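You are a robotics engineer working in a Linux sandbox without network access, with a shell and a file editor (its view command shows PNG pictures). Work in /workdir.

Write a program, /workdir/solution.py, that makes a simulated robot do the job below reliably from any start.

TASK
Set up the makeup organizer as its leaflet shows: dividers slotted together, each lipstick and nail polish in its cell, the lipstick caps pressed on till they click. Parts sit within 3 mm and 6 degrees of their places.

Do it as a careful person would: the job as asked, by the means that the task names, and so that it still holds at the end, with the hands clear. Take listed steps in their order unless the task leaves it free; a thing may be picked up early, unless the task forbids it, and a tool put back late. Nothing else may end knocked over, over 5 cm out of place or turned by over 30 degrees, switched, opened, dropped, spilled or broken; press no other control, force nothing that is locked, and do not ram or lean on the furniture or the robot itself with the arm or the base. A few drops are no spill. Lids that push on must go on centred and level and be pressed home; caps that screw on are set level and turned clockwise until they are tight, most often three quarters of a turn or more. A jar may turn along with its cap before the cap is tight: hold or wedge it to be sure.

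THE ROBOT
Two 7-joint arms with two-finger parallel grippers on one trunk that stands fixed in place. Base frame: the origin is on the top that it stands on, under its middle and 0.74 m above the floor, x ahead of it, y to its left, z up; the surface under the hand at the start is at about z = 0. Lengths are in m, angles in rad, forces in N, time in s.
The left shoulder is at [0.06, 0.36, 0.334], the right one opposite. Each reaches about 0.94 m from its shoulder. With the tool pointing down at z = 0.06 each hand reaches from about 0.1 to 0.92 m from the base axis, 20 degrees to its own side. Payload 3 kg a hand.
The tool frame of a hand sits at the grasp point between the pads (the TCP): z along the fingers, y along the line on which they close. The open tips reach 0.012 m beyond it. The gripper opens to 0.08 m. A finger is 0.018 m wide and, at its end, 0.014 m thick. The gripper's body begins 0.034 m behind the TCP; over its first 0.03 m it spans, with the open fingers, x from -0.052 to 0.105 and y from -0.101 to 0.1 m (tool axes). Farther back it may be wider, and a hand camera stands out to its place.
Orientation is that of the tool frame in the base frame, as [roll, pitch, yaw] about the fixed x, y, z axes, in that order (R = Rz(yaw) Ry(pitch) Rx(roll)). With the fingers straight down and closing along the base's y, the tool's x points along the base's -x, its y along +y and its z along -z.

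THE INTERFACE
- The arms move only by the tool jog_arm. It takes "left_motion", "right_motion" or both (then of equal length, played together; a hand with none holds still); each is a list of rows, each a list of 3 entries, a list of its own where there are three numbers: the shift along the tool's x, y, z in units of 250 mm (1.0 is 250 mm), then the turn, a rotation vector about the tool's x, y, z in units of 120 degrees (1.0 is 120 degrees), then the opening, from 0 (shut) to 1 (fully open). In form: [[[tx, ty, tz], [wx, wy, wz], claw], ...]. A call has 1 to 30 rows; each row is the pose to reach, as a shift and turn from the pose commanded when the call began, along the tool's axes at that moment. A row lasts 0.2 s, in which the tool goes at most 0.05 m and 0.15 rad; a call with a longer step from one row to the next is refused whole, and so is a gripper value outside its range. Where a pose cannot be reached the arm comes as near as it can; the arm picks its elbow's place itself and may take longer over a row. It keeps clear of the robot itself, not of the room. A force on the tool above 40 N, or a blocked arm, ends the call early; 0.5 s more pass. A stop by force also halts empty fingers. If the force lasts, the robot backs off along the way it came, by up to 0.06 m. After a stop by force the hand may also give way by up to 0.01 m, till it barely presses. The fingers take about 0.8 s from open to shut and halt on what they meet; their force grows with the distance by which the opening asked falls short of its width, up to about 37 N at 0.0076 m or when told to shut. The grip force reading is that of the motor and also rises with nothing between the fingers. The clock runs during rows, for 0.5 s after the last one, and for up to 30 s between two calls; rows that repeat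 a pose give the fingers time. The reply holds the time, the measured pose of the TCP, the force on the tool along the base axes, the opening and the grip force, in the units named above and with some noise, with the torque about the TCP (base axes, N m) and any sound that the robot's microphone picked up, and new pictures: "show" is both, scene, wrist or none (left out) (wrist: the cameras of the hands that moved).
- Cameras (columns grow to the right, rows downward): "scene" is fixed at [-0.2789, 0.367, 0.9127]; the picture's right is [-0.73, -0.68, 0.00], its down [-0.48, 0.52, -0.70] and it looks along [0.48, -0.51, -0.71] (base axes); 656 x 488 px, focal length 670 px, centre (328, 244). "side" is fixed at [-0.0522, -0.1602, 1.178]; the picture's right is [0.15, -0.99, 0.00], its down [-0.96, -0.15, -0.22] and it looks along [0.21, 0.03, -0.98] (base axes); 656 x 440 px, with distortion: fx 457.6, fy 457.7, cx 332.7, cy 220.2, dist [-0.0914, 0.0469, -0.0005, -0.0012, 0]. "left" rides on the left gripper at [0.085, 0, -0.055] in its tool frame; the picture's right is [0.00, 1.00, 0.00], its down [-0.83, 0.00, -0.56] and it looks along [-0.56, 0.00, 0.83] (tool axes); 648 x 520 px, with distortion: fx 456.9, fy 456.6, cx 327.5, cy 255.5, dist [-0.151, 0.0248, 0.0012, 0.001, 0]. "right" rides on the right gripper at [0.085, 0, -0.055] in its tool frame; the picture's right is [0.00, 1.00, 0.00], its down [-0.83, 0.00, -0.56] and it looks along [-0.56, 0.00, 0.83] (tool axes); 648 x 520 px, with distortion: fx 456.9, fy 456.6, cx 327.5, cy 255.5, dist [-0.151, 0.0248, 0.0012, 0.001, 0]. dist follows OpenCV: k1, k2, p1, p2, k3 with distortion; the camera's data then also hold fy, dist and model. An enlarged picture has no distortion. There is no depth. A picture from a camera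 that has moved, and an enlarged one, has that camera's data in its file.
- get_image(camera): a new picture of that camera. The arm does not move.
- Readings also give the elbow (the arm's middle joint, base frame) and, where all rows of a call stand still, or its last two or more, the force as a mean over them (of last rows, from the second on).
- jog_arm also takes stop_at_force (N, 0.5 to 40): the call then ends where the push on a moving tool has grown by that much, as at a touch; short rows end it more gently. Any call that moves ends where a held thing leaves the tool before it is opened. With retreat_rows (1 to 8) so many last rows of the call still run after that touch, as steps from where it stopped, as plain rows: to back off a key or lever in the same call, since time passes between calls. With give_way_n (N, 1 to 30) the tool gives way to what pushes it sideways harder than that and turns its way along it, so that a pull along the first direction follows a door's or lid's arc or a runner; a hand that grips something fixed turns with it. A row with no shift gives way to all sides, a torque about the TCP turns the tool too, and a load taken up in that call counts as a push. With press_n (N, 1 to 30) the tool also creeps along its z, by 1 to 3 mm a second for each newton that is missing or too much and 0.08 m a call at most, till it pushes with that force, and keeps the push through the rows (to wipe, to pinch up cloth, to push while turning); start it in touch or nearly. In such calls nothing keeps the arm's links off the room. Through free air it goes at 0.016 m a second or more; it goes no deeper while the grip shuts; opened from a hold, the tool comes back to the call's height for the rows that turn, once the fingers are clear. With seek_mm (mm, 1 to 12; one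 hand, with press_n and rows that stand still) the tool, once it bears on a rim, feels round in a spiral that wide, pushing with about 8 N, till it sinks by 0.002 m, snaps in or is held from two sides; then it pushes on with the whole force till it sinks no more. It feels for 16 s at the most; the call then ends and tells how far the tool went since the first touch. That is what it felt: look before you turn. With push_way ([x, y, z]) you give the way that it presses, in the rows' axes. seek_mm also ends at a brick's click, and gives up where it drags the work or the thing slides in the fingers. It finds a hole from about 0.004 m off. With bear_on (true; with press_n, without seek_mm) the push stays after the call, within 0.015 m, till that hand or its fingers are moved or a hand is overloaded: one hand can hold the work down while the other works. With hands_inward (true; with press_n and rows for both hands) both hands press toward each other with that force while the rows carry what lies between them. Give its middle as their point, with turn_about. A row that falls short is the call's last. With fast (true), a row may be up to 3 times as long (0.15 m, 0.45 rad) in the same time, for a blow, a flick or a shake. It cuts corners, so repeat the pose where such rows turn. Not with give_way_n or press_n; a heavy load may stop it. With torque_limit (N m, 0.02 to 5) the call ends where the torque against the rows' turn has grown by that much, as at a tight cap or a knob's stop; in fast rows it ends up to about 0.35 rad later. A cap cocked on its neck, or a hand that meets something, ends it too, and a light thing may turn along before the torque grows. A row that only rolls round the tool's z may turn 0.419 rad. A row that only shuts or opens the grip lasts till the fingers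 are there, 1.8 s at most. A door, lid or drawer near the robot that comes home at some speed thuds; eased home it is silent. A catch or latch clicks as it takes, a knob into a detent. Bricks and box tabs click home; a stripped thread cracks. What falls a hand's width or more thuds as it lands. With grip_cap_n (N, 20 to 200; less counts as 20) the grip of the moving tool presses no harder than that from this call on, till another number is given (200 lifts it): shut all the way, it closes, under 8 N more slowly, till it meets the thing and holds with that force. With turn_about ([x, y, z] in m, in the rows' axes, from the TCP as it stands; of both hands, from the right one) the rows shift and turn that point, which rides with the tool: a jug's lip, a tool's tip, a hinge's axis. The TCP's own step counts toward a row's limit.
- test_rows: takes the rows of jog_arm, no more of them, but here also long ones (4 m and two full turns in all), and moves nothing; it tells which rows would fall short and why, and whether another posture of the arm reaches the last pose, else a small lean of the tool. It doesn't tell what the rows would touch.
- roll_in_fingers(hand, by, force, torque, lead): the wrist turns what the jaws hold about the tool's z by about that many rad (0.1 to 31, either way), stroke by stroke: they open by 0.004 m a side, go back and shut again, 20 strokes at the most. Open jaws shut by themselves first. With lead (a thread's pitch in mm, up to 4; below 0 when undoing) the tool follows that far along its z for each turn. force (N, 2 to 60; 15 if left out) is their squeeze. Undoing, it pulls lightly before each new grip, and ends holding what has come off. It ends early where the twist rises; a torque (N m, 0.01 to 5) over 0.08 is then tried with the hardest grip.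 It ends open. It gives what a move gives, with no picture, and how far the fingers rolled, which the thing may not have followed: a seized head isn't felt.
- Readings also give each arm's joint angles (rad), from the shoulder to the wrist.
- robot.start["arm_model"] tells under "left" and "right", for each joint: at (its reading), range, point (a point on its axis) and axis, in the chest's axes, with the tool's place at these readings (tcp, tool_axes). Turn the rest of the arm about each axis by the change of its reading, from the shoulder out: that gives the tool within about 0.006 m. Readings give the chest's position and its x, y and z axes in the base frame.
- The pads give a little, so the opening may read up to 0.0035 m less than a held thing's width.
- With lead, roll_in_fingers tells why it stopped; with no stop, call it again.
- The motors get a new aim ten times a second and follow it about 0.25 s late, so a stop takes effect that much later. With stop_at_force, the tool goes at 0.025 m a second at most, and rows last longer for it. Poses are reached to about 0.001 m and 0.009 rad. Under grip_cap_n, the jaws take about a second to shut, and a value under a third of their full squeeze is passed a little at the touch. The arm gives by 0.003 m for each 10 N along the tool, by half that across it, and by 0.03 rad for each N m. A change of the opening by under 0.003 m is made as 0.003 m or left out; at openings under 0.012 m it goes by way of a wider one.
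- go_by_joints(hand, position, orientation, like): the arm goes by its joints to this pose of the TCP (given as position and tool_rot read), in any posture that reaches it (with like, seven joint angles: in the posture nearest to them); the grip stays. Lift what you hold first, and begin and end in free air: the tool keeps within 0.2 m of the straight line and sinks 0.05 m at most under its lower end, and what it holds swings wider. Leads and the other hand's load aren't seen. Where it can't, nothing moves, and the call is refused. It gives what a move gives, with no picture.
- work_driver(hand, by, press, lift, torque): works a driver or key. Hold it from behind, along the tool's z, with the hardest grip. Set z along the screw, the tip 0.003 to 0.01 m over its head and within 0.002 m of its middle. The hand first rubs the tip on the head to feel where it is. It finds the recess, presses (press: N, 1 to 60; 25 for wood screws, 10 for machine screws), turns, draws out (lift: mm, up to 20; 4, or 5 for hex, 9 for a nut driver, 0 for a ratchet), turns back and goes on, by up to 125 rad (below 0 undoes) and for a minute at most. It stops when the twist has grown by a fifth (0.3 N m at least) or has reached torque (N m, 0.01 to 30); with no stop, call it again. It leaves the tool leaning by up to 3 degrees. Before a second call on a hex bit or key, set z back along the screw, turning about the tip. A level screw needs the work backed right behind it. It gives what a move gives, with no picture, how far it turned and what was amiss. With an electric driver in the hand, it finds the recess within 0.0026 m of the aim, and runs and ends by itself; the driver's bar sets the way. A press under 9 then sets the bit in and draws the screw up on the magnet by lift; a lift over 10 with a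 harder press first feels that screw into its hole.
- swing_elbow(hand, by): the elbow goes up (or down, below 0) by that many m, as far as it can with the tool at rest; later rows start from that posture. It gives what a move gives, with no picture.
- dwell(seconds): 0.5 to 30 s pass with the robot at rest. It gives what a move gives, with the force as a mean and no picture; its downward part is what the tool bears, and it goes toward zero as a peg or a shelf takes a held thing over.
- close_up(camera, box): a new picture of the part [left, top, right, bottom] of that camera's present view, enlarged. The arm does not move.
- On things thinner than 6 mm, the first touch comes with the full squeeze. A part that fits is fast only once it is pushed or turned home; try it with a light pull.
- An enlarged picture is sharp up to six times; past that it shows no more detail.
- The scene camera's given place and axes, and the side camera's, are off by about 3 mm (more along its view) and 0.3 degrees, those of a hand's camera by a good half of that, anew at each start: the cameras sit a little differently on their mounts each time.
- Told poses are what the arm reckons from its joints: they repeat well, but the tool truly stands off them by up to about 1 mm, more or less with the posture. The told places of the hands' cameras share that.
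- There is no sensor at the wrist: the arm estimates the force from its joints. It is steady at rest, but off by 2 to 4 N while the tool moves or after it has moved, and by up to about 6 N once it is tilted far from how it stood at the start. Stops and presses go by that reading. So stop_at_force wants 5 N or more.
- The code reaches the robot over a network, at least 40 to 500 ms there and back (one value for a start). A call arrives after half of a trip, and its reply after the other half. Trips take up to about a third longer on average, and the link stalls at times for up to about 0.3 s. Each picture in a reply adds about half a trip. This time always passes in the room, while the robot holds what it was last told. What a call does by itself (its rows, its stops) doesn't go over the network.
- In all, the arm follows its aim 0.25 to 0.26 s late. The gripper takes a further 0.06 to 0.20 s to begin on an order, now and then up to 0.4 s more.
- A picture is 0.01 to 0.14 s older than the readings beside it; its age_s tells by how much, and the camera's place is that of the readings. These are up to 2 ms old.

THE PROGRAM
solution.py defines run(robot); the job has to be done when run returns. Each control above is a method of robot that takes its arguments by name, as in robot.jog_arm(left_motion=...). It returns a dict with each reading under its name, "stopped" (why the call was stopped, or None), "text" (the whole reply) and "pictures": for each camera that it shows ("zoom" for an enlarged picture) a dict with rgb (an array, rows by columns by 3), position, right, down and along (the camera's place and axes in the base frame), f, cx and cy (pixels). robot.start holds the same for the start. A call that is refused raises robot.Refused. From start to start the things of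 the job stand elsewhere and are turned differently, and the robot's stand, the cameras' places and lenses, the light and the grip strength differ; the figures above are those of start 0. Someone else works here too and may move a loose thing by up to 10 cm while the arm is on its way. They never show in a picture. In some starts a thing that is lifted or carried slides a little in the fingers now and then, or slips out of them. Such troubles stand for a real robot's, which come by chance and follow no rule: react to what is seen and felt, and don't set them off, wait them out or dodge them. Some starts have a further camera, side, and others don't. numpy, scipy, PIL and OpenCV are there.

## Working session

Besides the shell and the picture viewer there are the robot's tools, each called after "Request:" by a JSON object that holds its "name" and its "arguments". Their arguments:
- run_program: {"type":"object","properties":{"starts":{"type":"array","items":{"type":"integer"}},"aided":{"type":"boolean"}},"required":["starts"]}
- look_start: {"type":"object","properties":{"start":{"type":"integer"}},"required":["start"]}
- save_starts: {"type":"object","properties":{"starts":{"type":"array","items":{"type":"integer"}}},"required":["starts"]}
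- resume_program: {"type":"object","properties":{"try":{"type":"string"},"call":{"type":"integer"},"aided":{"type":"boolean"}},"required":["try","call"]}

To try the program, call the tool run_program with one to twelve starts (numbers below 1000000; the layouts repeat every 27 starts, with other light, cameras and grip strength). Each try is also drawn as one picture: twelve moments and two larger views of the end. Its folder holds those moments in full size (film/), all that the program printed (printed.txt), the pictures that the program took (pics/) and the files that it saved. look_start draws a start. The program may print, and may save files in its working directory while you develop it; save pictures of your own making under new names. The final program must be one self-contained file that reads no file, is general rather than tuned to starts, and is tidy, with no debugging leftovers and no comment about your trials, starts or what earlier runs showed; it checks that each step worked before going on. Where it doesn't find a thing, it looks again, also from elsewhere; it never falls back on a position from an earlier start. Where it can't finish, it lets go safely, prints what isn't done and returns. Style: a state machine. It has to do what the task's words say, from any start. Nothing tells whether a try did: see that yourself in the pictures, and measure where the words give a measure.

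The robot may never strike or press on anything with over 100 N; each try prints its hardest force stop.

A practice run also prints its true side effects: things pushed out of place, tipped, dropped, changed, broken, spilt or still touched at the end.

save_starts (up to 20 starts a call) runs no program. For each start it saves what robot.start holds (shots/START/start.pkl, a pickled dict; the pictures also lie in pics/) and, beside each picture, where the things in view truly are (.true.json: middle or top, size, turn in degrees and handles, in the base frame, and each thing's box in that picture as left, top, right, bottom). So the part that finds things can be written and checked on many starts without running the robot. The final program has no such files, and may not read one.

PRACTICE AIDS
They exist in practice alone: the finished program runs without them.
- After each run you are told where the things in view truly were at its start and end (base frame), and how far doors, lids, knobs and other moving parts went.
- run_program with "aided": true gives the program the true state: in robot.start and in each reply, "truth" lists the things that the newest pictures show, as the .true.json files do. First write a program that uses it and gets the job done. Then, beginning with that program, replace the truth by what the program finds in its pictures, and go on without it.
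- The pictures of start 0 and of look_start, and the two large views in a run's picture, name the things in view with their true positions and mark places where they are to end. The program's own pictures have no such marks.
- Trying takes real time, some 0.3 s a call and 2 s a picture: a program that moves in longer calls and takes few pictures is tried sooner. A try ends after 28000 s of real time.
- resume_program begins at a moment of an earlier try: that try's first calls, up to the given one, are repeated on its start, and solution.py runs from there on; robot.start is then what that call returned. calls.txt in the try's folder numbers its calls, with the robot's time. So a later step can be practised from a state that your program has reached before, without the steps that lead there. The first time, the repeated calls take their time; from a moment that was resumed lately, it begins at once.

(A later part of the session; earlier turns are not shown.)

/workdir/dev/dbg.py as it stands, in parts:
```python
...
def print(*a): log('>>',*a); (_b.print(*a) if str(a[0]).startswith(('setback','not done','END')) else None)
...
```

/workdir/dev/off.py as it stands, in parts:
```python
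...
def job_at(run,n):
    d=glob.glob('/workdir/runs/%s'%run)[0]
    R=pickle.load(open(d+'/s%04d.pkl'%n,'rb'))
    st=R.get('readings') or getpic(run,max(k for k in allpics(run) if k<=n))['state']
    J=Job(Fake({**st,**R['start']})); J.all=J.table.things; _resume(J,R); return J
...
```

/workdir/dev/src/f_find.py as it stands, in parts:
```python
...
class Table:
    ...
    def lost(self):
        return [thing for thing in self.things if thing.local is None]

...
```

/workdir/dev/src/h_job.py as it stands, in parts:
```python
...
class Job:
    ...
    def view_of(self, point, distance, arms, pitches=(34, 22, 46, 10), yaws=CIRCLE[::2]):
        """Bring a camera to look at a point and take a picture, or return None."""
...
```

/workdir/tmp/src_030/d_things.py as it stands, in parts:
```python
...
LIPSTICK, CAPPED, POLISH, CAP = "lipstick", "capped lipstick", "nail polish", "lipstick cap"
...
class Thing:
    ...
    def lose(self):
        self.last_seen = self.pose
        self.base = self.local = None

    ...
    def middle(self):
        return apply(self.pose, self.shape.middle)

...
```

```bash
cd /workdir/dev; cat src/f_find.py; cat t51.py; cat show.py
```

```text
# ---------------------------------------------------------------- finding the things

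ON_TABLE = (4 * MM, 4 * MM, 0.6 * MM, 0.2 * DEG, 0.2 * DEG, 4 * DEG)
IN_TRAY = (0.45 * MM, 0.45 * MM, 0.3 * MM, 0.2 * DEG, 0.2 * DEG, 0.7 * DEG)
PROPPED = (1 * MM, 0.4 * MM, 1.5 * MM, 0.3 * DEG, 2 * DEG, 0.5 * DEG)
FALLEN = np.repeat([3 * MM, 5 * DEG], 3)
SEATED = (2 * MM, 2 * MM, 1 * MM, 0.2 * DEG, 0.2 * DEG, 2 * DEG)
UNCALIBRATED = np.repeat([5 * MM, 1 * DEG], 3)
CLEAR_LIKENESS, FAIR_LIKENESS, POOR_LIKENESS = 0.6, 0.33, 0.1
SHARP_FIT, FAIR_FIT, LEAST_FALLEN_FIT = 0.72, 0.42, 0.75
IN_HAND = (0.3 * MM, 0.4 * MM, 0.3 * MM, 0.3 * DEG, 0.25 * DEG)
SLID = (2.5 * MM, 0.4 * MM, 2.5 * MM, 0.3 * DEG, 0.3 * DEG)
SWUNG = (1 * MM, 0.4 * MM, 1 * MM, 0.3 * DEG, 1 * DEG)
LEAST_SLIDE = 2 * MM
# How a held thing may have moved: how unlikely that is, the slide down and across, and the swing.
SLIPS = sorted((0.012 * (slide + abs(across)) + 0.006 * abs(swing), slide * MM, across * MM, swing * DEG)
               for slide in (0, 2.5, 5, 7.5, 10, 13, 16) for across in (0, -2.5, 2.5, -5, 5)
               for swing in (0, -3, 3, -6, 6, -10, 10, -15, 15, -20, 20) if abs(across) < 5 or not swing)
WORK_SPACE = ((-0.45, -0.85), (0.69, 0.9))
WALL_MARGIN = 10 * MM
RACK_SLOTS = [shift(y=y * MM, z=SEAT[RACK]) for y in (60, 20, -20, -60)]


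def showing(thing, views):
    """The views that hold some of a thing, those with the most of it first."""
    counts = [view.shows(thing.skin[::7]).sum() for view in views]
    return [views[k] for k in np.argsort(counts, kind="stable")[::-1] if counts[k]]


class Table:
    """Everything on the table, kept up to date with the pictures."""

    def __init__(self):
        self.low, self.high = np.array(WORK_SPACE)
        self.leaflet, self.tray, self.rack = Thing(LEAFLET), Thing(TRAY), Thing(RACK)
        dividers = [Thing(LONG), Thing(SHORT), Thing(SHORT), Thing(SHORT)]
        for divider, slot in zip(dividers, RACK_SLOTS):
            divider.base, divider.local = self.rack, slot
        self.parts = dividers + [Thing(kind, None if kind == CAP else colour)
                                 for kind in (POLISH, LIPSTICK, CAP) for colour in COLOURS]

    @property
    def things(self):
        return [self.leaflet, self.tray, self.rack] + self.parts

    def known(self, *but):
        return [thing for thing in self.things if thing.pose is not None and thing not in but]

    def lost(self):
        return [thing for thing in self.things if thing.local is None]

    def riders(self, base):
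        return [thing for thing in self.parts if thing.base is base]

    def strays(self):
        """The parts that are seen to first: loose dividers, and whatever has fallen onto the tray."""
        return [part for part in self.parts if part.base is None and (
            part.is_divider or self.tray.distance(part.skin * (1, 1, 0) + 0.01 * UP).min() == 0)]

    def inside(self, points):
        """How far points are from the edge of the work space."""
        return np.minimum(points[..., :2] - self.low, self.high - points[..., :2]).min(-1)

    def find_wall(self, views):
        """Let the work space reach as far ahead as the mat does, which ends at the wall."""
        xs, ys = np.arange(0.55, 0.9, 2 * MM), np.arange(-0.75, 0.5, 0.02)
        points, votes = np.array([(x, y, 0) for x in xs for y in ys]), 0
        for view in views:
            bare = view.shows(points) & (cast_all(self.known(), view.eye, unit(points - view.eye))[1] == MAT)
            votes += (bare * (view.share(MAT, view.project(points)) - 0.5)).reshape(len(xs), -1).sum(1)
        if np.sum(votes) and np.cumsum(votes).max() > 50:
            self.high[X] = xs[np.cumsum(votes).argmax()] - WALL_MARGIN

    def update(self, views):
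        """Check all that is believed against new views, and look for what has been moved or has come into view."""
        unseen = [thing for thing in self.known() if thing.base is None and not self.review(thing, views)]
        for thing in self.lost():
            if thing.last_seen is None or thing.kind in SEAT:
                self.find(thing, views)
        for thing in unseen:
            if thing in self.parts:
                self.find_moved(thing, views)

    def review(self, thing, views):
        """Follow a thing that is not quite where it was, or give it up for lost. Tells whether it was seen.

        Only views from above count, since walls that are seen from low down take on the colour of the mat.
        """
        views = [view for view in showing(thing, views) if unit(view.eye - thing.middle)[Z] > 0.3]
        likeness, sights = judge(thing, views, self.known(thing))
        if sights < 0.4:
            return sights > 0.1 and likeness > FAIR_LIKENESS
        if likeness < FAIR_LIKENESS:
            believed = thing.pose
            better, sights = self.settle(thing, views, 8 * MM)
            if better < max(FAIR_LIKENESS, likeness + 0.15) or sights < 0.4:
                thing.pose = believed
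                if likeness < POOR_LIKENESS and thing is not self.leaflet:
                    thing.lose()
        return thing.pose is not None

    def measure(self, thing, views):
        """Measure a thing that rests near its believed pose. Tells the share of its edges that were found."""
        thing.level()
        start, others, best = thing.pose, self.known(thing), (0.0, 0.0, thing.pose)
        if thing.base is self.tray and views:
            support = fit_edges(thing, views, others, IN_TRAY, reach=1 * MM)
            thing.pose = thing.pose if thing.is_round else start
            best = (support + 0.15, support, thing.pose)
            if thing.is_divider or support > (0.62 if thing.is_round else 0.5):
                return support
        reach = max(2.5 * MM, 0.04 * thing.shape.radius)
        for x, y in ((0, 0), (0, 1), (0, -1), (1, 0), (-1, 0)) if views else ():
            thing.pose = shift(*rot(Z, heading(start[:3, X])) @ (x * reach, y * reach, 0)) @ start
            support = fit_edges(thing, views, others, ON_TABLE, reach=reach)
            best = max(best, (support - 0.04 * abs(x + y), support, thing.pose), key=lambda fit: fit[0])
            if best[0] > SHARP_FIT:
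                break
        _, support, thing.pose = best
        return support

    def measure_held(self, thing, view):
        """Measure how a thing sits in the fingers, where it may have slid or swung. Tells how sharp the fit is."""
        tool, others, hold = thing.base.pose, self.known(thing), thing.hold
        frame = tool @ turn(Y, math.atan2(hold[X, Z], hold[Z, Z]))
        down = -tool[Z, :3] * (1, 0, 1)
        hangs = thing.stands and thing.kind in (LIPSTICK, POLISH)

        def fit(start, spread, reach):
            thing.local = start
            spin = (0.4 if thing.is_divider else 2) * DEG
            return fit_edges(thing, [view], others, (*spread, spin), frame, reach), thing.local

        support, steady = fit(hold, IN_HAND, 1 * MM)
        best = (support + 0.08, support, steady)
        support, local = fit(steady, SLID, 1 * MM)
        if norm((local - hold)[::2, 3]) > LEAST_SLIDE and support > best[1] - 0.03 and not thing.is_divider:
            best = (support, support, local)
        for doubt, slide, across, swing in SLIPS if thing.is_divider or best[1] < SHARP_FIT else ():
            if best[0] < 0.88 - doubt and not (hangs and swing):
                move = shift(*down * slide + np.cross(down, (0, across, 0))) @ turn(Y, swing)
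                support, local = fit(move @ hold, SWUNG if swing or thing.is_divider else SLID, 1.5 * MM)
                best = max(best, (support - doubt, support, local), key=lambda option: option[0])
        _, support, thing.local = best
        if thing.local is not steady:
            thing.hold = thing.local
        return support

    def measure_seating(self, divider, seat, views):
        """Find from side views how high each end of a divider stands over its seat. Tells how sharp the fit is."""
        others, half = self.known(divider), divider.shape.bounds[1, X]
        divider.pose = seat
        support = fit_edges(divider, views, others, IN_TRAY, reach=1 * MM)
        best = (support + 0.1, support, seat)
        for first, second in itertools.product(np.arange(0, 29, 4) * MM, repeat=2):
            if best[0] > 0.85:
                break
            divider.pose = seat @ shift(z=(first + second) / 2) @ turn(Y, math.asin((first - second) / (2 * half)))
            support = fit_edges(divider, views, others, PROPPED, divider.pose, 1.5 * MM)
            best = max(best, (support, support, divider.pose), key=lambda fit: fit[0])
        _, support, divider.pose = best
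        return support

    def find_mouth(self, cap, view):
        """Turn a cap's pose the right way round: its open end is a dark disc in a bright ring."""
        length = cap.shape.bounds[1, Z]
        facing = unit(view.eye - cap.middle) @ cap.pose[:3, Z]
        rings = apply(cap.pose @ shift(z=length * (facing > 0)),
                      np.multiply.outer((2 * MM, 4 * MM, 6 * MM, 10.3 * MM), rot(Z, CIRCLE)[..., X]))
        ways = rings[-1] - view.eye
        in_sight = view.shows(rings[-1]) & (cast_all(self.known(cap), view.eye, unit(ways))[0] > norm(ways) - 3 * MM)
        if abs(facing) > 0.35 and in_sight.mean() > 0.8:
            light = sample(view.tones, view.project(rings))[..., 0] ** 2
            if (np.median(light[:-1]) < 0.62 * np.median(light[-1])) == (facing > 0):
                cap.pose = cap.pose @ shift(z=length) @ turn(Y, math.pi)
            cap.examined = True

    def find_front(self, holder, views):
        """Turn the pose of the tray or the rack the right way round, by its label, its slots and what is in it."""
        riders = self.riders(holder)
        whole, others, fits = holder.with_riders(riders), self.known(holder, *riders), []
        for pose in holder.spun((0, 180)):
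            fits.append([0, pose])
            for view in showing(holder, views):
                whole.pose = pose
                fits[-1][0] += fit_edges(whole, [view], others, UNCALIBRATED, reach=5 * MM)
        holder.pose = max(fits, key=lambda fit: fit[0])[1]

    def settle(self, thing, views, reach):
        """Measure a thing that may be some way from its believed pose, and judge the result."""
        others = self.known(thing)
        spins = [0] if thing.is_round and thing.stands else [0, -4, 4, -8, 8]
        match_colours(thing, views[:3], others, thing.spun(spins), shift_grid(reach, 4))
        self.measure(thing, views)
        return judge(thing, views, others)

    def find(self, thing, views):
        if thing is self.leaflet:
            return self.find_leaflet(views)
        whole = thing.with_riders(self.riders(thing)) if self.riders(thing) else thing
        thing.pose = self.search(whole, thing.resting_poses(), views, self.patches(thing, views), FAIR_LIKENESS)
        if thing.pose is not None and thing.kind in SEAT:
            if thing.last_seen is None or self.parts[0].base is thing is self.rack:
                self.find_front(thing, views)
            else:
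                thing.pose = max(thing.spun((0, 180)), key=lambda pose: pose[:3, X] @ thing.last_seen[:3, X])
        thing.examined = False
        return thing.pose is not None

    def find_moved(self, thing, views):
        """Look for a part near where it is believed to be or was last seen."""
        believed = thing.pose
        thing.last_seen = thing.last_seen if believed is None else believed
        middle = apply(thing.last_seen, thing.shape.middle)
        patches = [patch for patch in self.patches(thing, views) if norm(patch[0] - middle) < 0.13]
        thing.pose = None
        found = self.search(thing, thing.resting_poses(), views, patches, 0.5)
        thing.pose = believed if found is None else found
        thing.examined &= found is None

    def find_fallen(self, thing, views, near, seats):
        """Look for a part near a point in views from several sides.

        It may lie in any way, also on other things but not through them, or stand: on the mat or in one of the seats.
        """
        others, middle = self.known(), shift(*thing.shape.middle)
        balls = np.concatenate([other.balls() for other in others])

        def fit(pose, is_seat=False):
            thing.pose = pose
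            support = fit_edges(thing, views, others, SEATED if is_seat else FALLEN, reach=3 * MM)
            likeness, sights = judge(thing, views, others)
            odds = 0.15 if is_seat else -0.3 * (thing.gap_to(thing.pose, balls) < -6.5 * MM)
            return (support + likeness / 2 + odds) * (sights > 0.5), thing.pose

        def best():
            return max(fits, key=lambda option: option[0])

        fits = [fit(pose) for pose in likely_poses(thing, views, others, near)[:12]]
        if fits and thing.is_divider:
            fits += [fit(best()[1] @ middle @ turn(axis, math.pi) @ inverse(middle)) for axis in (X, Y, Z)]
        if fits:
            pose = best()[1]
            spot = shift(*(pose @ middle)[:2, 3])
            seats = seats + [spot @ thing.set_down(turn(Z, heading(pose[:3, X])))]
        fits += [fit(seat, True) for seat in seats]
        thing.pose = best()[1] if fits and best()[0] > LEAST_FALLEN_FIT else None
        thing.examined = False
        if thing.pose is not None:
            thing.level()

    def find_leaflet(self, views):
        leaflet = self.leaflet
        leaflet.pose = shift(0.5, 0, 0) @ turn(Y, 30 * DEG)
        for reach, count, turns in ((0.3, 12, (-10, 0, 10)), (0.03, 5, range(-9, 10, 3)), (0.006, 3, (-1, 0, 1))):
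            match_colours(leaflet, views, [], leaflet.spun(turns), shift_grid(reach, count), 25)
        fit_edges(leaflet, views, [], ON_TABLE, reach=8 * MM)
        likeness, sights = judge(leaflet, views, [])
        if likeness < FAIR_LIKENESS or sights < 0.3:
            leaflet.pose = None
        return leaflet.pose is not None

    def patches(self, thing, views):
        """Places on the mat with a thing's colour and no known thing to account for it, the widest first."""
        material, stride, found = thing.shape.materials[0], 3, []
        alike = [other for other in self.known() if other.kind in (LEAFLET, RACK, LONG, SHORT)
                 or material in other.shape.materials or material == DARK_WOOD
                 or (material == WOOD and other is not self.tray)]
        for view in views:
            coloured = view.shares[material][::stride, ::stride] > 128
            mask = np.zeros(coloured.shape, np.uint8)
            rows, columns = np.nonzero(coloured & view.region_for(thing)[::stride, ::stride])
            pixels = np.column_stack([columns, rows]) * stride
            for offset in ((0, 0), (4, 4), (-4, -4), (4, -4), (-4, 4)):
                pixels = pixels[cast_all(alike, view.eye, view.rays(pixels + offset))[1] == MAT]
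            mask[pixels[:, 1] // stride, pixels[:, 0] // stride] = 1
            mask = cv2.morphologyEx(mask, cv2.MORPH_CLOSE, np.ones((3, 3)))
            _, _, stats, centres = cv2.connectedComponentsWithStats(mask)
            places = view.at_height(centres[1:] * stride, min(thing.shape.middle[Z], 0.025))
            areas = stats[1:, cv2.CC_STAT_AREA] * (stride * view.pixel_size(places)) ** 2
            found += [(area, place, view) for area, place in zip(areas / thing.shape.radius ** 2, places)
                      if 0.04 < area < 8 and self.inside(place) > 0]
        return [patch[1:] for patch in sorted(found, key=lambda patch: -patch[0])]

    def search(self, thing, poses, views, patches, least):
        """The pose near one of the patches at which the thing agrees best with the views, or None."""
        others, radius = self.known(), thing.shape.radius
        best = (least, None)
        for place, view in patches[:5]:
            seeing = [view] + [other for other in views if other is not view and other.shows(place)[0]]
            match_colours(thing, seeing[:2], others, [shift(*place[:2]) @ pose for pose in poses],
                          shift_grid(0.55 * radius, 6), 25 if radius < 0.06 else 41)
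            likeness, sights = self.settle(thing, seeing, 0.12 * radius)
            if likeness > best[0] and sights > 0.55:
                best = (likeness, thing.pose)
                if likeness > CLEAR_LIKENESS:
                    break
        thing.pose = None
        return best[1]


MOUNT_SPREAD = np.repeat([2 * MM, 0.3 * DEG], 3)
POSTURE_SPREAD = np.repeat([0.35 * MM, 0.06 * DEG], 3)


def calibrate(arm, views, table):
    """Work out from views of the tray how a camera sits on its hand. Tells how far the views disagree."""
    tray, others = table.tray, table.known(table.tray)
    tray.level()
    for reach in (5 * MM, 2 * MM):
        start, frame = tray.pose, shift(*tray.middle)
        weights = np.concatenate([MOUNT_SPREAD, (0.01, 0.01, 0.4 * MM, 0.1 * DEG, 0.1 * DEG, 5 * DEG)]) ** -2
        normal, push = np.diag(weights), -weights * np.r_[twist_between(np.eye(4), arm.mount_error), np.zeros(6)]
        sightings = []
        for view in views:
            tray.pose = start
            if fit_edges(tray, [view], others, UNCALIBRATED, reach=reach) > 0.4:
                seen = twist_between(frame, tray.pose @ inverse(start) @ frame)
                weight = np.linalg.inv(tray.covariance + np.diag(POSTURE_SPREAD ** 2))
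                slope = np.hstack([-adjoint(inverse(frame) @ view.pose), np.eye(6)])
                normal, push = normal + slope.T @ weight @ slope, push + slope.T @ weight @ seen
                sightings.append((slope, seen))
        errors = np.linalg.solve(normal, push)
        arm.mount_error = arm.mount_error @ twist_pose(errors[:6])
        tray.pose = frame @ twist_pose(errors[6:]) @ inverse(frame) @ start
    if len(sightings) < max(4, len(views) - 1):
        return np.inf
    return max(norm((slope @ errors - seen)[:2]) for slope, seen in sightings)
# replay look_around on saved pictures
from t34 import *
from show import _load
import re
def cases(run):
    pics=[]; out=[]; state=None
    for l in open('/workdir/runs/%s/log.txt'%run):
        m=re.match(r'SEARCH #(\d+)',l)
        if m: state=int(m.group(1)); pics=[]
        m=re.search(r'#(\d+) picture',l)
        if m: pics.append(int(m.group(1)))
        m=re.search(r'FALLEN (.*?) (None|\()',l)
        if m: out.append((run,state,pics[-3:],m.group(1),l.strip()[-62:]))
    return out
def one(a):
    run,state,pics,name,old=a; J=job_at(run,state); T=J.table; arms=mkarms()
    ps=[getpic(run,n) for n in pics]; _load(T,list(J.all) if False else J.all,arms,{**ps[-1]['before'],'things':[(b,l,{**c,'gone':False}) for b,l,c in ps[-1]['before']['things']]})
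    vs=[mkview(p,arms) for p in ps]; point=apply(vs[-1].pose,(0,0,0.27))
    part=next(t for t in T.parts if t.name==name and t.local is None); it=iter(vs); J.view_of=lambda *a:next(it)
    t0=time.time(); J.look_around(part,point,0)
    c=[t for t in ps[-1]['truth'] if t['name']==name]
    if part.pose is None: return run[-8:],name,None,'| was',old
    t=min(c,key=lambda t:norm(part.middle-t['centre'])) if c else None
    return run[-8:],name[:14],'tray' if part.base else '',t and ((part.middle-t['centre'])*1e3).round(1),'tilt %.0f/%s'%(math.acos(min(1,part.pose[2,2]))/DEG,t and t['tilt']),'%.0fs'%(time.time()-t0),'| was',old[-34:]
if __name__=='__main__':
    runs=sorted(os.path.basename(d) for p in sys.argv[1:] for d in glob.glob('/workdir/runs/%s*'%p))
    with mp.Pool(2) as P:
        for r in P.imap(one,[c for run in runs for c in cases(run)]): print(*r,flush=True)
from lib import *
import sys
_d=open('/workdir/dev/dbg.py').read(); exec(_d[_d.index('def _load'):_d.index('def _resume')])
def restore(p,which='after'):
    arms=mkarms(); m=p[which]; T=Table()
    _load(T,T.things,arms,m)
    return T,mkview(p,arms),arms
def getpic(run,n):
    p=pickle.load(open(glob.glob('/workdir/runs/%s/p%04d.pkl'%(run,int(n)))[0],'rb')); p['rgb']=cv2.imdecode(p['png'],1)[:,:,::-1].copy(); return p
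if __name__=='__main__':
    ims=[];labs=[]; run=sys.argv[1]
    for a in sys.argv[2:]:
        if '_' in a: run=a; continue
        a=a.split(':'); n=a[0].rstrip('br'); p=getpic(run,n); T,v,arms=restore(p,'before' if 'b' in a[0] else 'after')
        box=tuple(map(int,a[1].split(','))) if len(a)>1 else (0,0,648,520)
        ims.append(overlay(v,[] if 'r' in a[0] else [t for t in T.known() if t.kind!=LEAFLET],box=box,k=700/(box[2]-box[0]))); labs.append(a[0]+' '+p['tag'])
    mont(ims,'/workdir/tmp/m.png',min(len(ims),2 if len(ims)<5 else 3),1 if len(ims)<5 else 0.75,labs)
```

```bash
cd /workdir/dev; ./lg 031_start133 507 570 | head -60; cat py; ls
```

```text
#507 874.3 jog r p[186.7 -299.2 108.1] F[1.0, 1.5, -2.8] gap 48.0/0 right hand out of reach, approached as far as the arm can: row 3 (row 3: the arm would meet the robot'
507 go_by_joints missed right [-1.204 -0.425  1.467  2.99   0.747  1.326 -0.228] [ 0.693  0.271 -0.825  0.01  -0.307 -0.178  0.252] None
507 >> setback: the right arm found no way
RECOVER #507 [874s]
CHOOSE #507 [874s]
507 LOST cap
SEARCH #507 [874s]
566 >> setback: not found: cap
RECOVER #566 [971s]
CHOOSE #566 [971s]
SEARCH #566 [971s]
#!/bin/bash
cd /workdir/dev; PYTHONPATH=.:$PYTHONPATH python3 "$@"
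allt.pkl
base0.py
build.sh
cal.pkl
cal2.pkl
col.pkl
col.py
dbg.py
dims.py
ed.py
exp1.py
exp10.py
exp11.py
exp2.py
exp3.py
exp4.py
exp5.py
exp6.py
exp7.py
exp8.py
exp9.py
expc.py
kin0.py
km.py
lg
lib.py
load.py
mkheld.py
mont.py
off.py
py
resume.py
show.py
sm
src
src_old
stats.py
t1.py
t10.py
t11.py
t12.py
t13.py
t14.py
t15.py
t16.py
t17.py
t18.py
t19.py
t2.py
t20.py
t21.py
t22.py
t23.py
t24.py
t25.py
t26.py
t27.py
t28.py
t3.py
t30.py
t31.py
t32.py
t33.py
t34.py
t35.py
t36.py
t37.py
t38.py
t4.py
t40.py
t41.py
t42.py
t5.py
t50.py
t51.py
t52.py
t6.py
t7.py
t8.py
t9.py
zm.py
```

```bash
cd /workdir/dev; python3 show.py 031_start133 510 513 518 522; sed -n 1,40p t34.py; grep -n "def lose" -A14 src/d_things.py
```

```text
# teleport the rest of the job from a saved state; optional random re-placement of one cap
from off import *
import multiprocessing as mp
def play(J,verbose=False,stop=None):
    T=J.table; out=[]
    for step in range(40):
        place=next((p for p in J.places if not p.is_done()),None)
        if place is None or (stop and stop()): return True,out
        placed=[p.occupant() for p in J.places]; things=[p for p in place.parts if p in T.parts and p not in placed]
        t0=time.time()
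        try: pick,pl=J.next_pick(things,place)
        except Setback as e: return False,out+[str(e)]
        if pick is None: return False,out+['no way']
        th=pick.grasp.thing; arm=pick.reach.arm; P=J.planner(); J.picks[th]+=1
        put=pl and P.put_in(arm,pick.grasp,pl)
        if put:
            th.put_on(T.tray,pl.nearest_pose(th))
            if pl.kind==CAP: T.parts.remove(th); pl.lipstick.become(CAPPED)
            if verbose or pick.cost>4: out.append('%s %.1f'%(th.name[-8:],pick.cost))
        else:
            use,put=P.put_aside(arm,pick.grasp,pl)
            if put is None: return False,out+['no put']
            th.put_on(None,put.pose@pick.grasp.hold)
            out.append('%s%s %s w%.0f c%.1f/%.1f u%.1f up%.0f (%.0fs)'%('EARLY/CLEAR '*(pl is None),th.name[-8:],arm.name[0],pick.grasp.width*1e3,pick.cost,put.cost,use,th.pose[2,2],time.time()-t0))
    return False,out+['endless']
def first_state(run):
    for f in sorted(glob.glob('/workdir/runs/%s/s*.pkl'%run)):
        R=pickle.load(open(f,'rb'))
        if R['state']=='approach': return int(f[-8:-4])
def whole(run):
    J=job_at(run,first_state(run))
    for p in J.table.parts: p.examined=True
    if J.table.high[0]==0.69: J.table.high[0]=J.table.leaflet.skin[:,0].max()+0.05
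    t0=time.time(); ok,out=play(J); return run,ok,'%.0fs'%(time.time()-t0),out
if __name__=='__main__':
    with mp.Pool(2) as P:
        for r in P.imap(whole,sys.argv[1:]): print(*r,flush=True)
194:    def lose(self):
195-        self.last_seen = self.pose
196-        self.base = self.local = None
197-
198-    @property
199-    def middle(self):
200-        return apply(self.pose, self.shape.middle)
201-
202-    @property
203-    def is_round(self):
204-        return self.kind in (LIPSTICK, CAPPED, CAP)
205-
206-    @property
207-    def is_divider(self):
208-        return self.kind in (LONG, SHORT)
```

View /workdir/tmp/m.png

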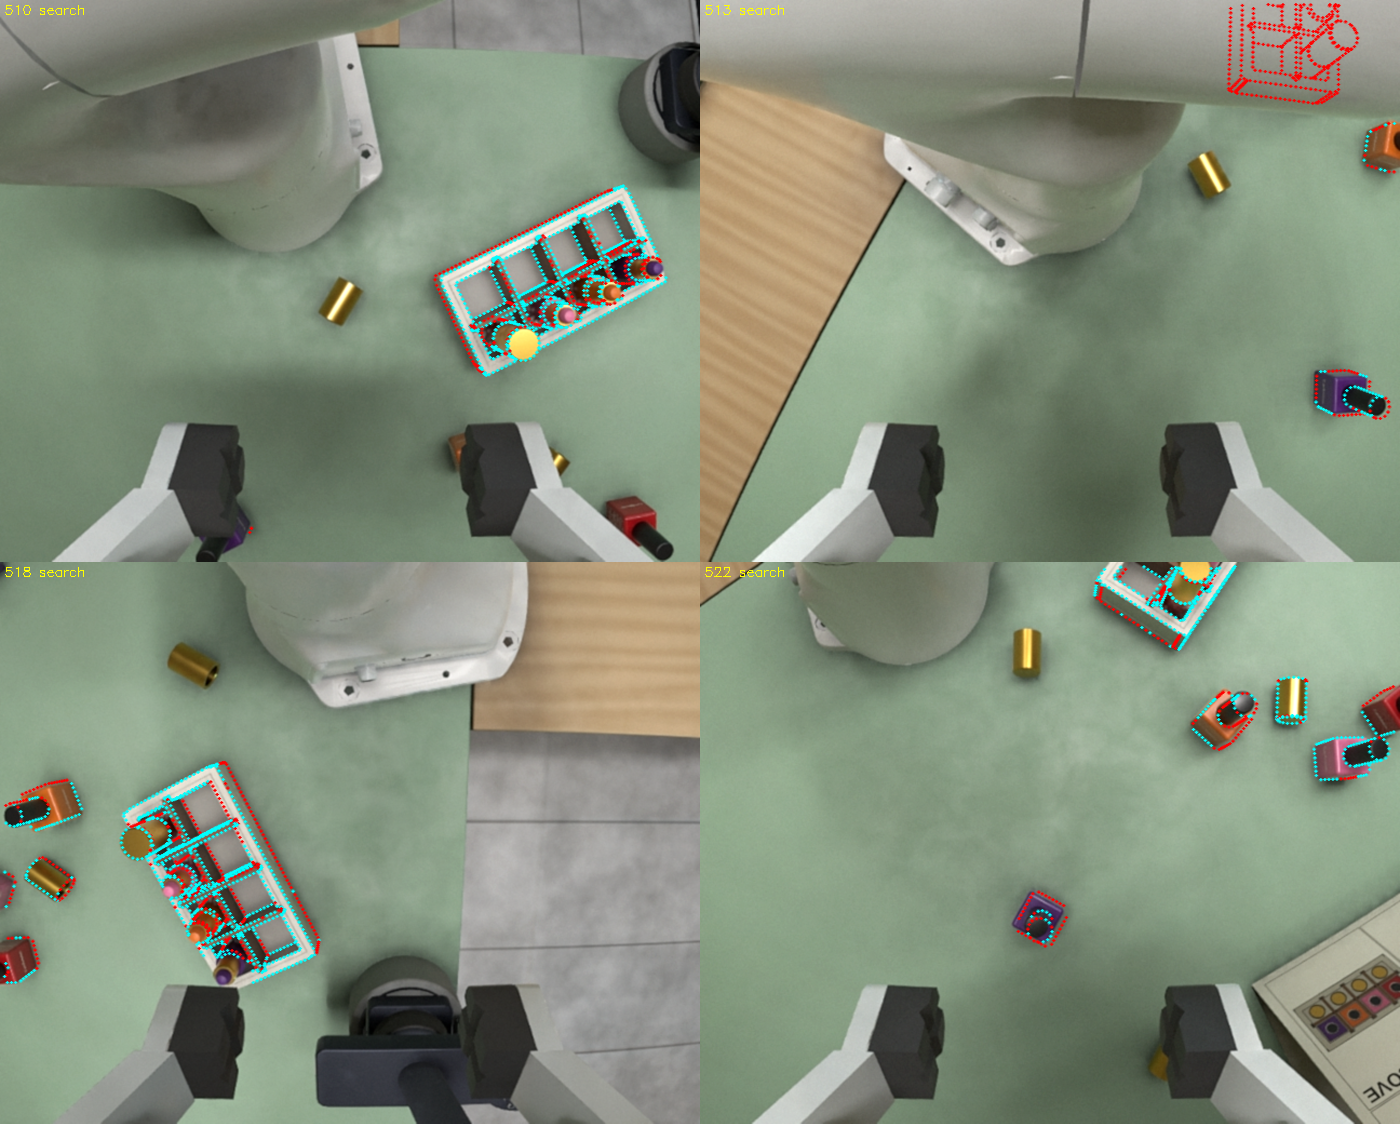

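```bash
cd /workdir/dev; cat off.py | head -60; cat src/e_see.py | sed -n 1,140p
```

```text
from t20 import *
from show import _load
_d=open('/workdir/dev/dbg.py').read(); exec(_d[_d.index('def _resume'):_d.index('_mh=Table')])
class Fake:
    Refused=KeyError
    def __init__(s,st): s.start={**START,**st}
def job_at(run,n):
    d=glob.glob('/workdir/runs/%s'%run)[0]
    R=pickle.load(open(d+'/s%04d.pkl'%n,'rb'))
    st=R.get('readings') or getpic(run,max(k for k in allpics(run) if k<=n))['state']
    J=Job(Fake({**st,**R['start']})); J.all=J.table.things; _resume(J,R); return J
def topview(J,f='/workdir/tmp/m.png',extra=()):
    im=np.full((1000,900,3),255,np.uint8); px=lambda p:(int(450-p[1]*1000*0.55+-100),int(900-p[0]*1000*1.1))
    px=lambda p:(int(380-p[1]*600),int(800-p[0]*600))
    for b in TRUNK: cv2.circle(im,px(b),int(b[3]*600),(200,200,200),1)
    for a in J.driver.arms:
        for b in a.balls(): cv2.circle(im,px(b),int(b[3]*600),(230,200,200),1)
    for t in J.table.known():
        for p in t.skin: cv2.circle(im,px(p),1,(0,0,0),-1)
    cv2.imwrite(f,im)


# ---------------------------------------------------------------- pictures

# The hue in degrees, the saturation and the brightness of each material, all against the green mat.
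PALETTE = {
    RED: ((-10, 10), (0.3, 9), (-9, 9)),
    PINK: ((14, 35), (0.3, 1.2), (-1.3, 9)),
    ORANGE: ((-55, -15), (0.36, 9), (-1.5, 9)),
    PURPLE: ((41, 76), (0.2, 9), (-9, 9)),
    GOLD: ((-84, -55), (0.3, 9), (-9, 9)),
    BLACK: ((-200, 200), (-9, 0.55), (-9, -0.85)),
    WOOD: ((-50, -14), (0.26, 0.95), (-9, 0.3)),
    DARK_WOOD: ((-35, 20), (0.15, 0.5), (-9, -0.25)),
    WHITE: ((-15, 50), (0.055, 0.25), (-0.75, 9)),
    LABEL: ((8, 36), (0.15, 0.55), (-9, -0.4))}
# A finger's tip and its root: from and to where they reach out from the pad and along the tool, and half their width.
FINGER_PARTS = np.array([(0, 16, -8, 10.6, 8.8), (4, 28, -40, -6, 11.5)]) * MM


def between(values, bounds, softness):
    return np.clip(np.minimum(values - bounds[0], bounds[1] - values) / softness + 0.5, 0, 1)


def sample(image, pixels, method=cv2.INTER_LINEAR):
    """The values of an image at pixels; beyond its edges they are zero."""
    flat = np.clip(pixels.reshape(-1, 2), -10, 2000).astype(np.float32)
    padded = np.zeros((math.ceil(len(flat) / 1024) * 1024 or 1024, 2), np.float32)
    padded[:len(flat)] = flat
    values = cv2.remap(image, padded.reshape(-1, 1024, 2), None, method, borderMode=cv2.BORDER_CONSTANT)
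    return values.reshape(len(padded), -1)[:len(flat)].reshape(pixels.shape[:-1] + image.shape[2:])


class View:
    """A picture from a hand's camera.

    The camera's place is reckoned from the tool's, so that what it sees and where the hand goes agree.
    For each pixel, `free` tells how far the sight is not blocked by the robot itself.
    """

    FAR = 20.0

    def __init__(self, data, arm, robot_balls):
        self.arm, self.tool = arm, arm.pose
        self.focal = np.array([data["f"], data.get("fy") or data["f"]])
        self.centre = np.array([data["cx"], data["cy"]])
        self.distortion = np.zeros(5) if data.get("dist") is None else np.array(data["dist"], float)
        smooth = cv2.GaussianBlur(np.ascontiguousarray(data["rgb"]).astype(np.float32), (0, 0), 0.7) + 8
        light = smooth.mean(2, keepdims=True)
        self.tones = np.sqrt(np.concatenate([light, 9 * smooth * 80 / light], 2))
        self.size = np.array(smooth.shape[1::-1])
        self.free = np.full(smooth.shape[:2], self.FAR, np.float32)
        self.hide_balls(robot_balls)
        self.hide_fingers(arm.gap, 3 * MM if arm.load is None else 0)
        cv2.rectangle(self.free, (0, 0), self.size - 1, 0, 5)
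        self.shares = self.sort_colours(np.log(smooth))

    def mat_tint(self, tints):
        """The mat's colour in this picture. A camera learns it from the table just in front of the robot."""
        rows, columns = np.nonzero(self.free[::6, ::6] == self.FAR)
        few = tints[6 * rows, 6 * columns]
        if self.arm.mat_tint is None:
            ground = self.at_height(6 * np.column_stack([columns, rows]), 0)
            self.arm.mat_tint = np.median(few[(abs(ground[:, X] - 0.27) < 0.17) & (abs(ground[:, Y]) < 0.6)], 0)
        green = few[norm(few[:, :2] - self.arm.mat_tint[:2]) < 0.04]
        return np.median(green, 0) if len(green) > 200 else self.arm.mat_tint

    def sort_colours(self, logs):
        """For each material, from 0 to 255, whether a pixel has its colour."""
        tints = np.dstack([logs[..., 0] - logs[..., 1], logs[..., 2] - logs[..., 1], logs.mean(2)])
        red, blue, light = cv2.split(tints - self.mat_tint(tints))
        hue, saturation = np.degrees(np.arctan2(blue, red)), np.hypot(red, blue)
        shares = {material: between(hue, hues, 5) * between(saturation, strengths, 0.04) * between(light, lights, 0.2)
                  for material, (hues, strengths, lights) in PALETTE.items()}
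        shares[MAT] = between(saturation, (-9, 0.05), 0.03) * between(light, (-1.1, 9), 0.3)
        return {material: (255 * share).astype(np.uint8) for material, share in shares.items()}

    def share(self, material, pixels):
        return sample(self.shares[material], pixels) / np.float32(255)

    def over_mat(self):
        """Which pixels lie within the convex hull of the mat and show nothing of the robot."""
        clear = self.free == self.FAR
        green = cv2.erode(((self.shares[MAT] > 200) & clear).astype(np.uint8), np.ones((5, 5)))
        _, labels, stats, _ = cv2.connectedComponentsWithStats(green)
        hull = ((stats[:, cv2.CC_STAT_AREA] > 1500)[labels] & (green > 0)).astype(np.uint8)
        if hull.any():
            cv2.fillConvexPoly(hull, cv2.convexHull(cv2.findNonZero(hull)), 1)
        return clear & (hull > 0)

    def region_for(self, thing):
        """The pixels in which to look for a thing. Only a cap may roll off the mat."""
        return self.free == self.FAR if thing.kind == CAP else self.over_mat

    def is_free(self, pixels, distances):
        return sample(self.free, pixels, cv2.INTER_NEAREST) > distances

    def shows(self, points):
        points = np.atleast_2d(points)
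        return self.is_free(self.project(points), norm(points - self.eye))

    @property
    def pose(self):
        return self.tool @ CAMERA_MOUNT @ self.arm.mount_error

    @property
    def eye(self):
        return self.pose[:3, 3]

    def project(self, points):
        pose = self.pose
        local = (points - pose[:3, 3]) @ pose[:3, :3]
        flat = local[..., :2] / np.maximum(local[..., 2:], 1e-3)
        x, y = flat[..., 0], flat[..., 1]
        k1, k2, p1, p2, k3 = self.distortion
        square = x * x + y * y
        held = np.minimum(square, 1.5)
        scale = 1 + held * (k1 + held * (k2 + held * k3))
        bent = np.stack([x * scale + 2 * p1 * x * y + p2 * (square + 2 * x * x),
                         y * scale + p1 * (square + 2 * y * y) + 2 * p2 * x * y], -1)
        return np.where((square < 4)[..., None], bent, 10 * flat) * self.focal + self.centre

    def rays(self, pixels):
        flat = ((np.asarray(pixels, float) - self.centre) / self.focal).reshape(-1, 1, 2)
        if self.distortion.any() and len(flat):
            flat = cv2.undistortPointsIter(flat, np.eye(3), self.distortion, None, None, (1, 8, 0))
        return unit(np.column_stack([flat[:, 0], np.ones(len(flat))])) @ self.pose[:3, :3].T

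    def at_height(self, pixels, height):
        rays = self.rays(pixels)
        return self.eye + rays * ((height - self.eye[Z]) / np.minimum(rays[:, Z], -1e-3))[:, None]

    def pixel_size(self, point):
        return norm(point - self.eye) / self.focal[0]

    def hide(self, points, distance=0.0):
        outline = cv2.convexHull(np.clip(self.project(points), -5000, 5000).round().astype(np.int32))
        cv2.fillConvexPoly(self.free, outline, distance)
```

```bash
cd /workdir/dev; export OMP_NUM_THREADS=1; cat > /tmp/a.py <<'E'
from t34 import *
run='031_start133'
J=job_at(run,507); T=J.table
print([ (t.name,t.last_seen is not None and t.last_seen[:3,3]) for t in T.lost()])
cap=[t for t in T.parts if t.kind==CAP and t.pose is not None and t.middle[1]<-0.25 and t.middle[0]<0.25]
print(cap and cap[0].middle)
if cap: cap[0].lose()
part=T.lost()[0]
J.driver.try_to_bring=lambda arm,j:(print('   bring',arm.name,j),False)[1]
pt=(0.173,-0.302,0.02)
for side in range(0,360,30):
    print(side); J.view_of(pt,0.27,J.driver.arms,(8,18),np.radians(side+np.array([0,20,-20,40])))
E
./py /tmp/a.py 2>&1 | tail -60; sed -n '/SEARCH #507/,/SEARCH #566/p' ../runs/031_start133/log.txt | tr '\n' ' ' | cut -c1-900
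```

```text
[('lipstick cap', array([ 0.156, -0.292,  0.012]))]
[]
0
30
60
90
120
150
180
210
240
270
300
330
SEARCH #507 [874s]      #510 picture     #513 picture     #518 picture     #522 picture     #525 picture     #529 picture     #534 picture     #536 picture     #543 picture     #547 picture     #550 picture     #552 picture     #557 picture     #559 picture     #562 picture     #566 picture >> setback: not found: lipstick cap RECOVER #566 [971s]  CHOOSE #566 [971s]  SEARCH #566 [971s]  
```

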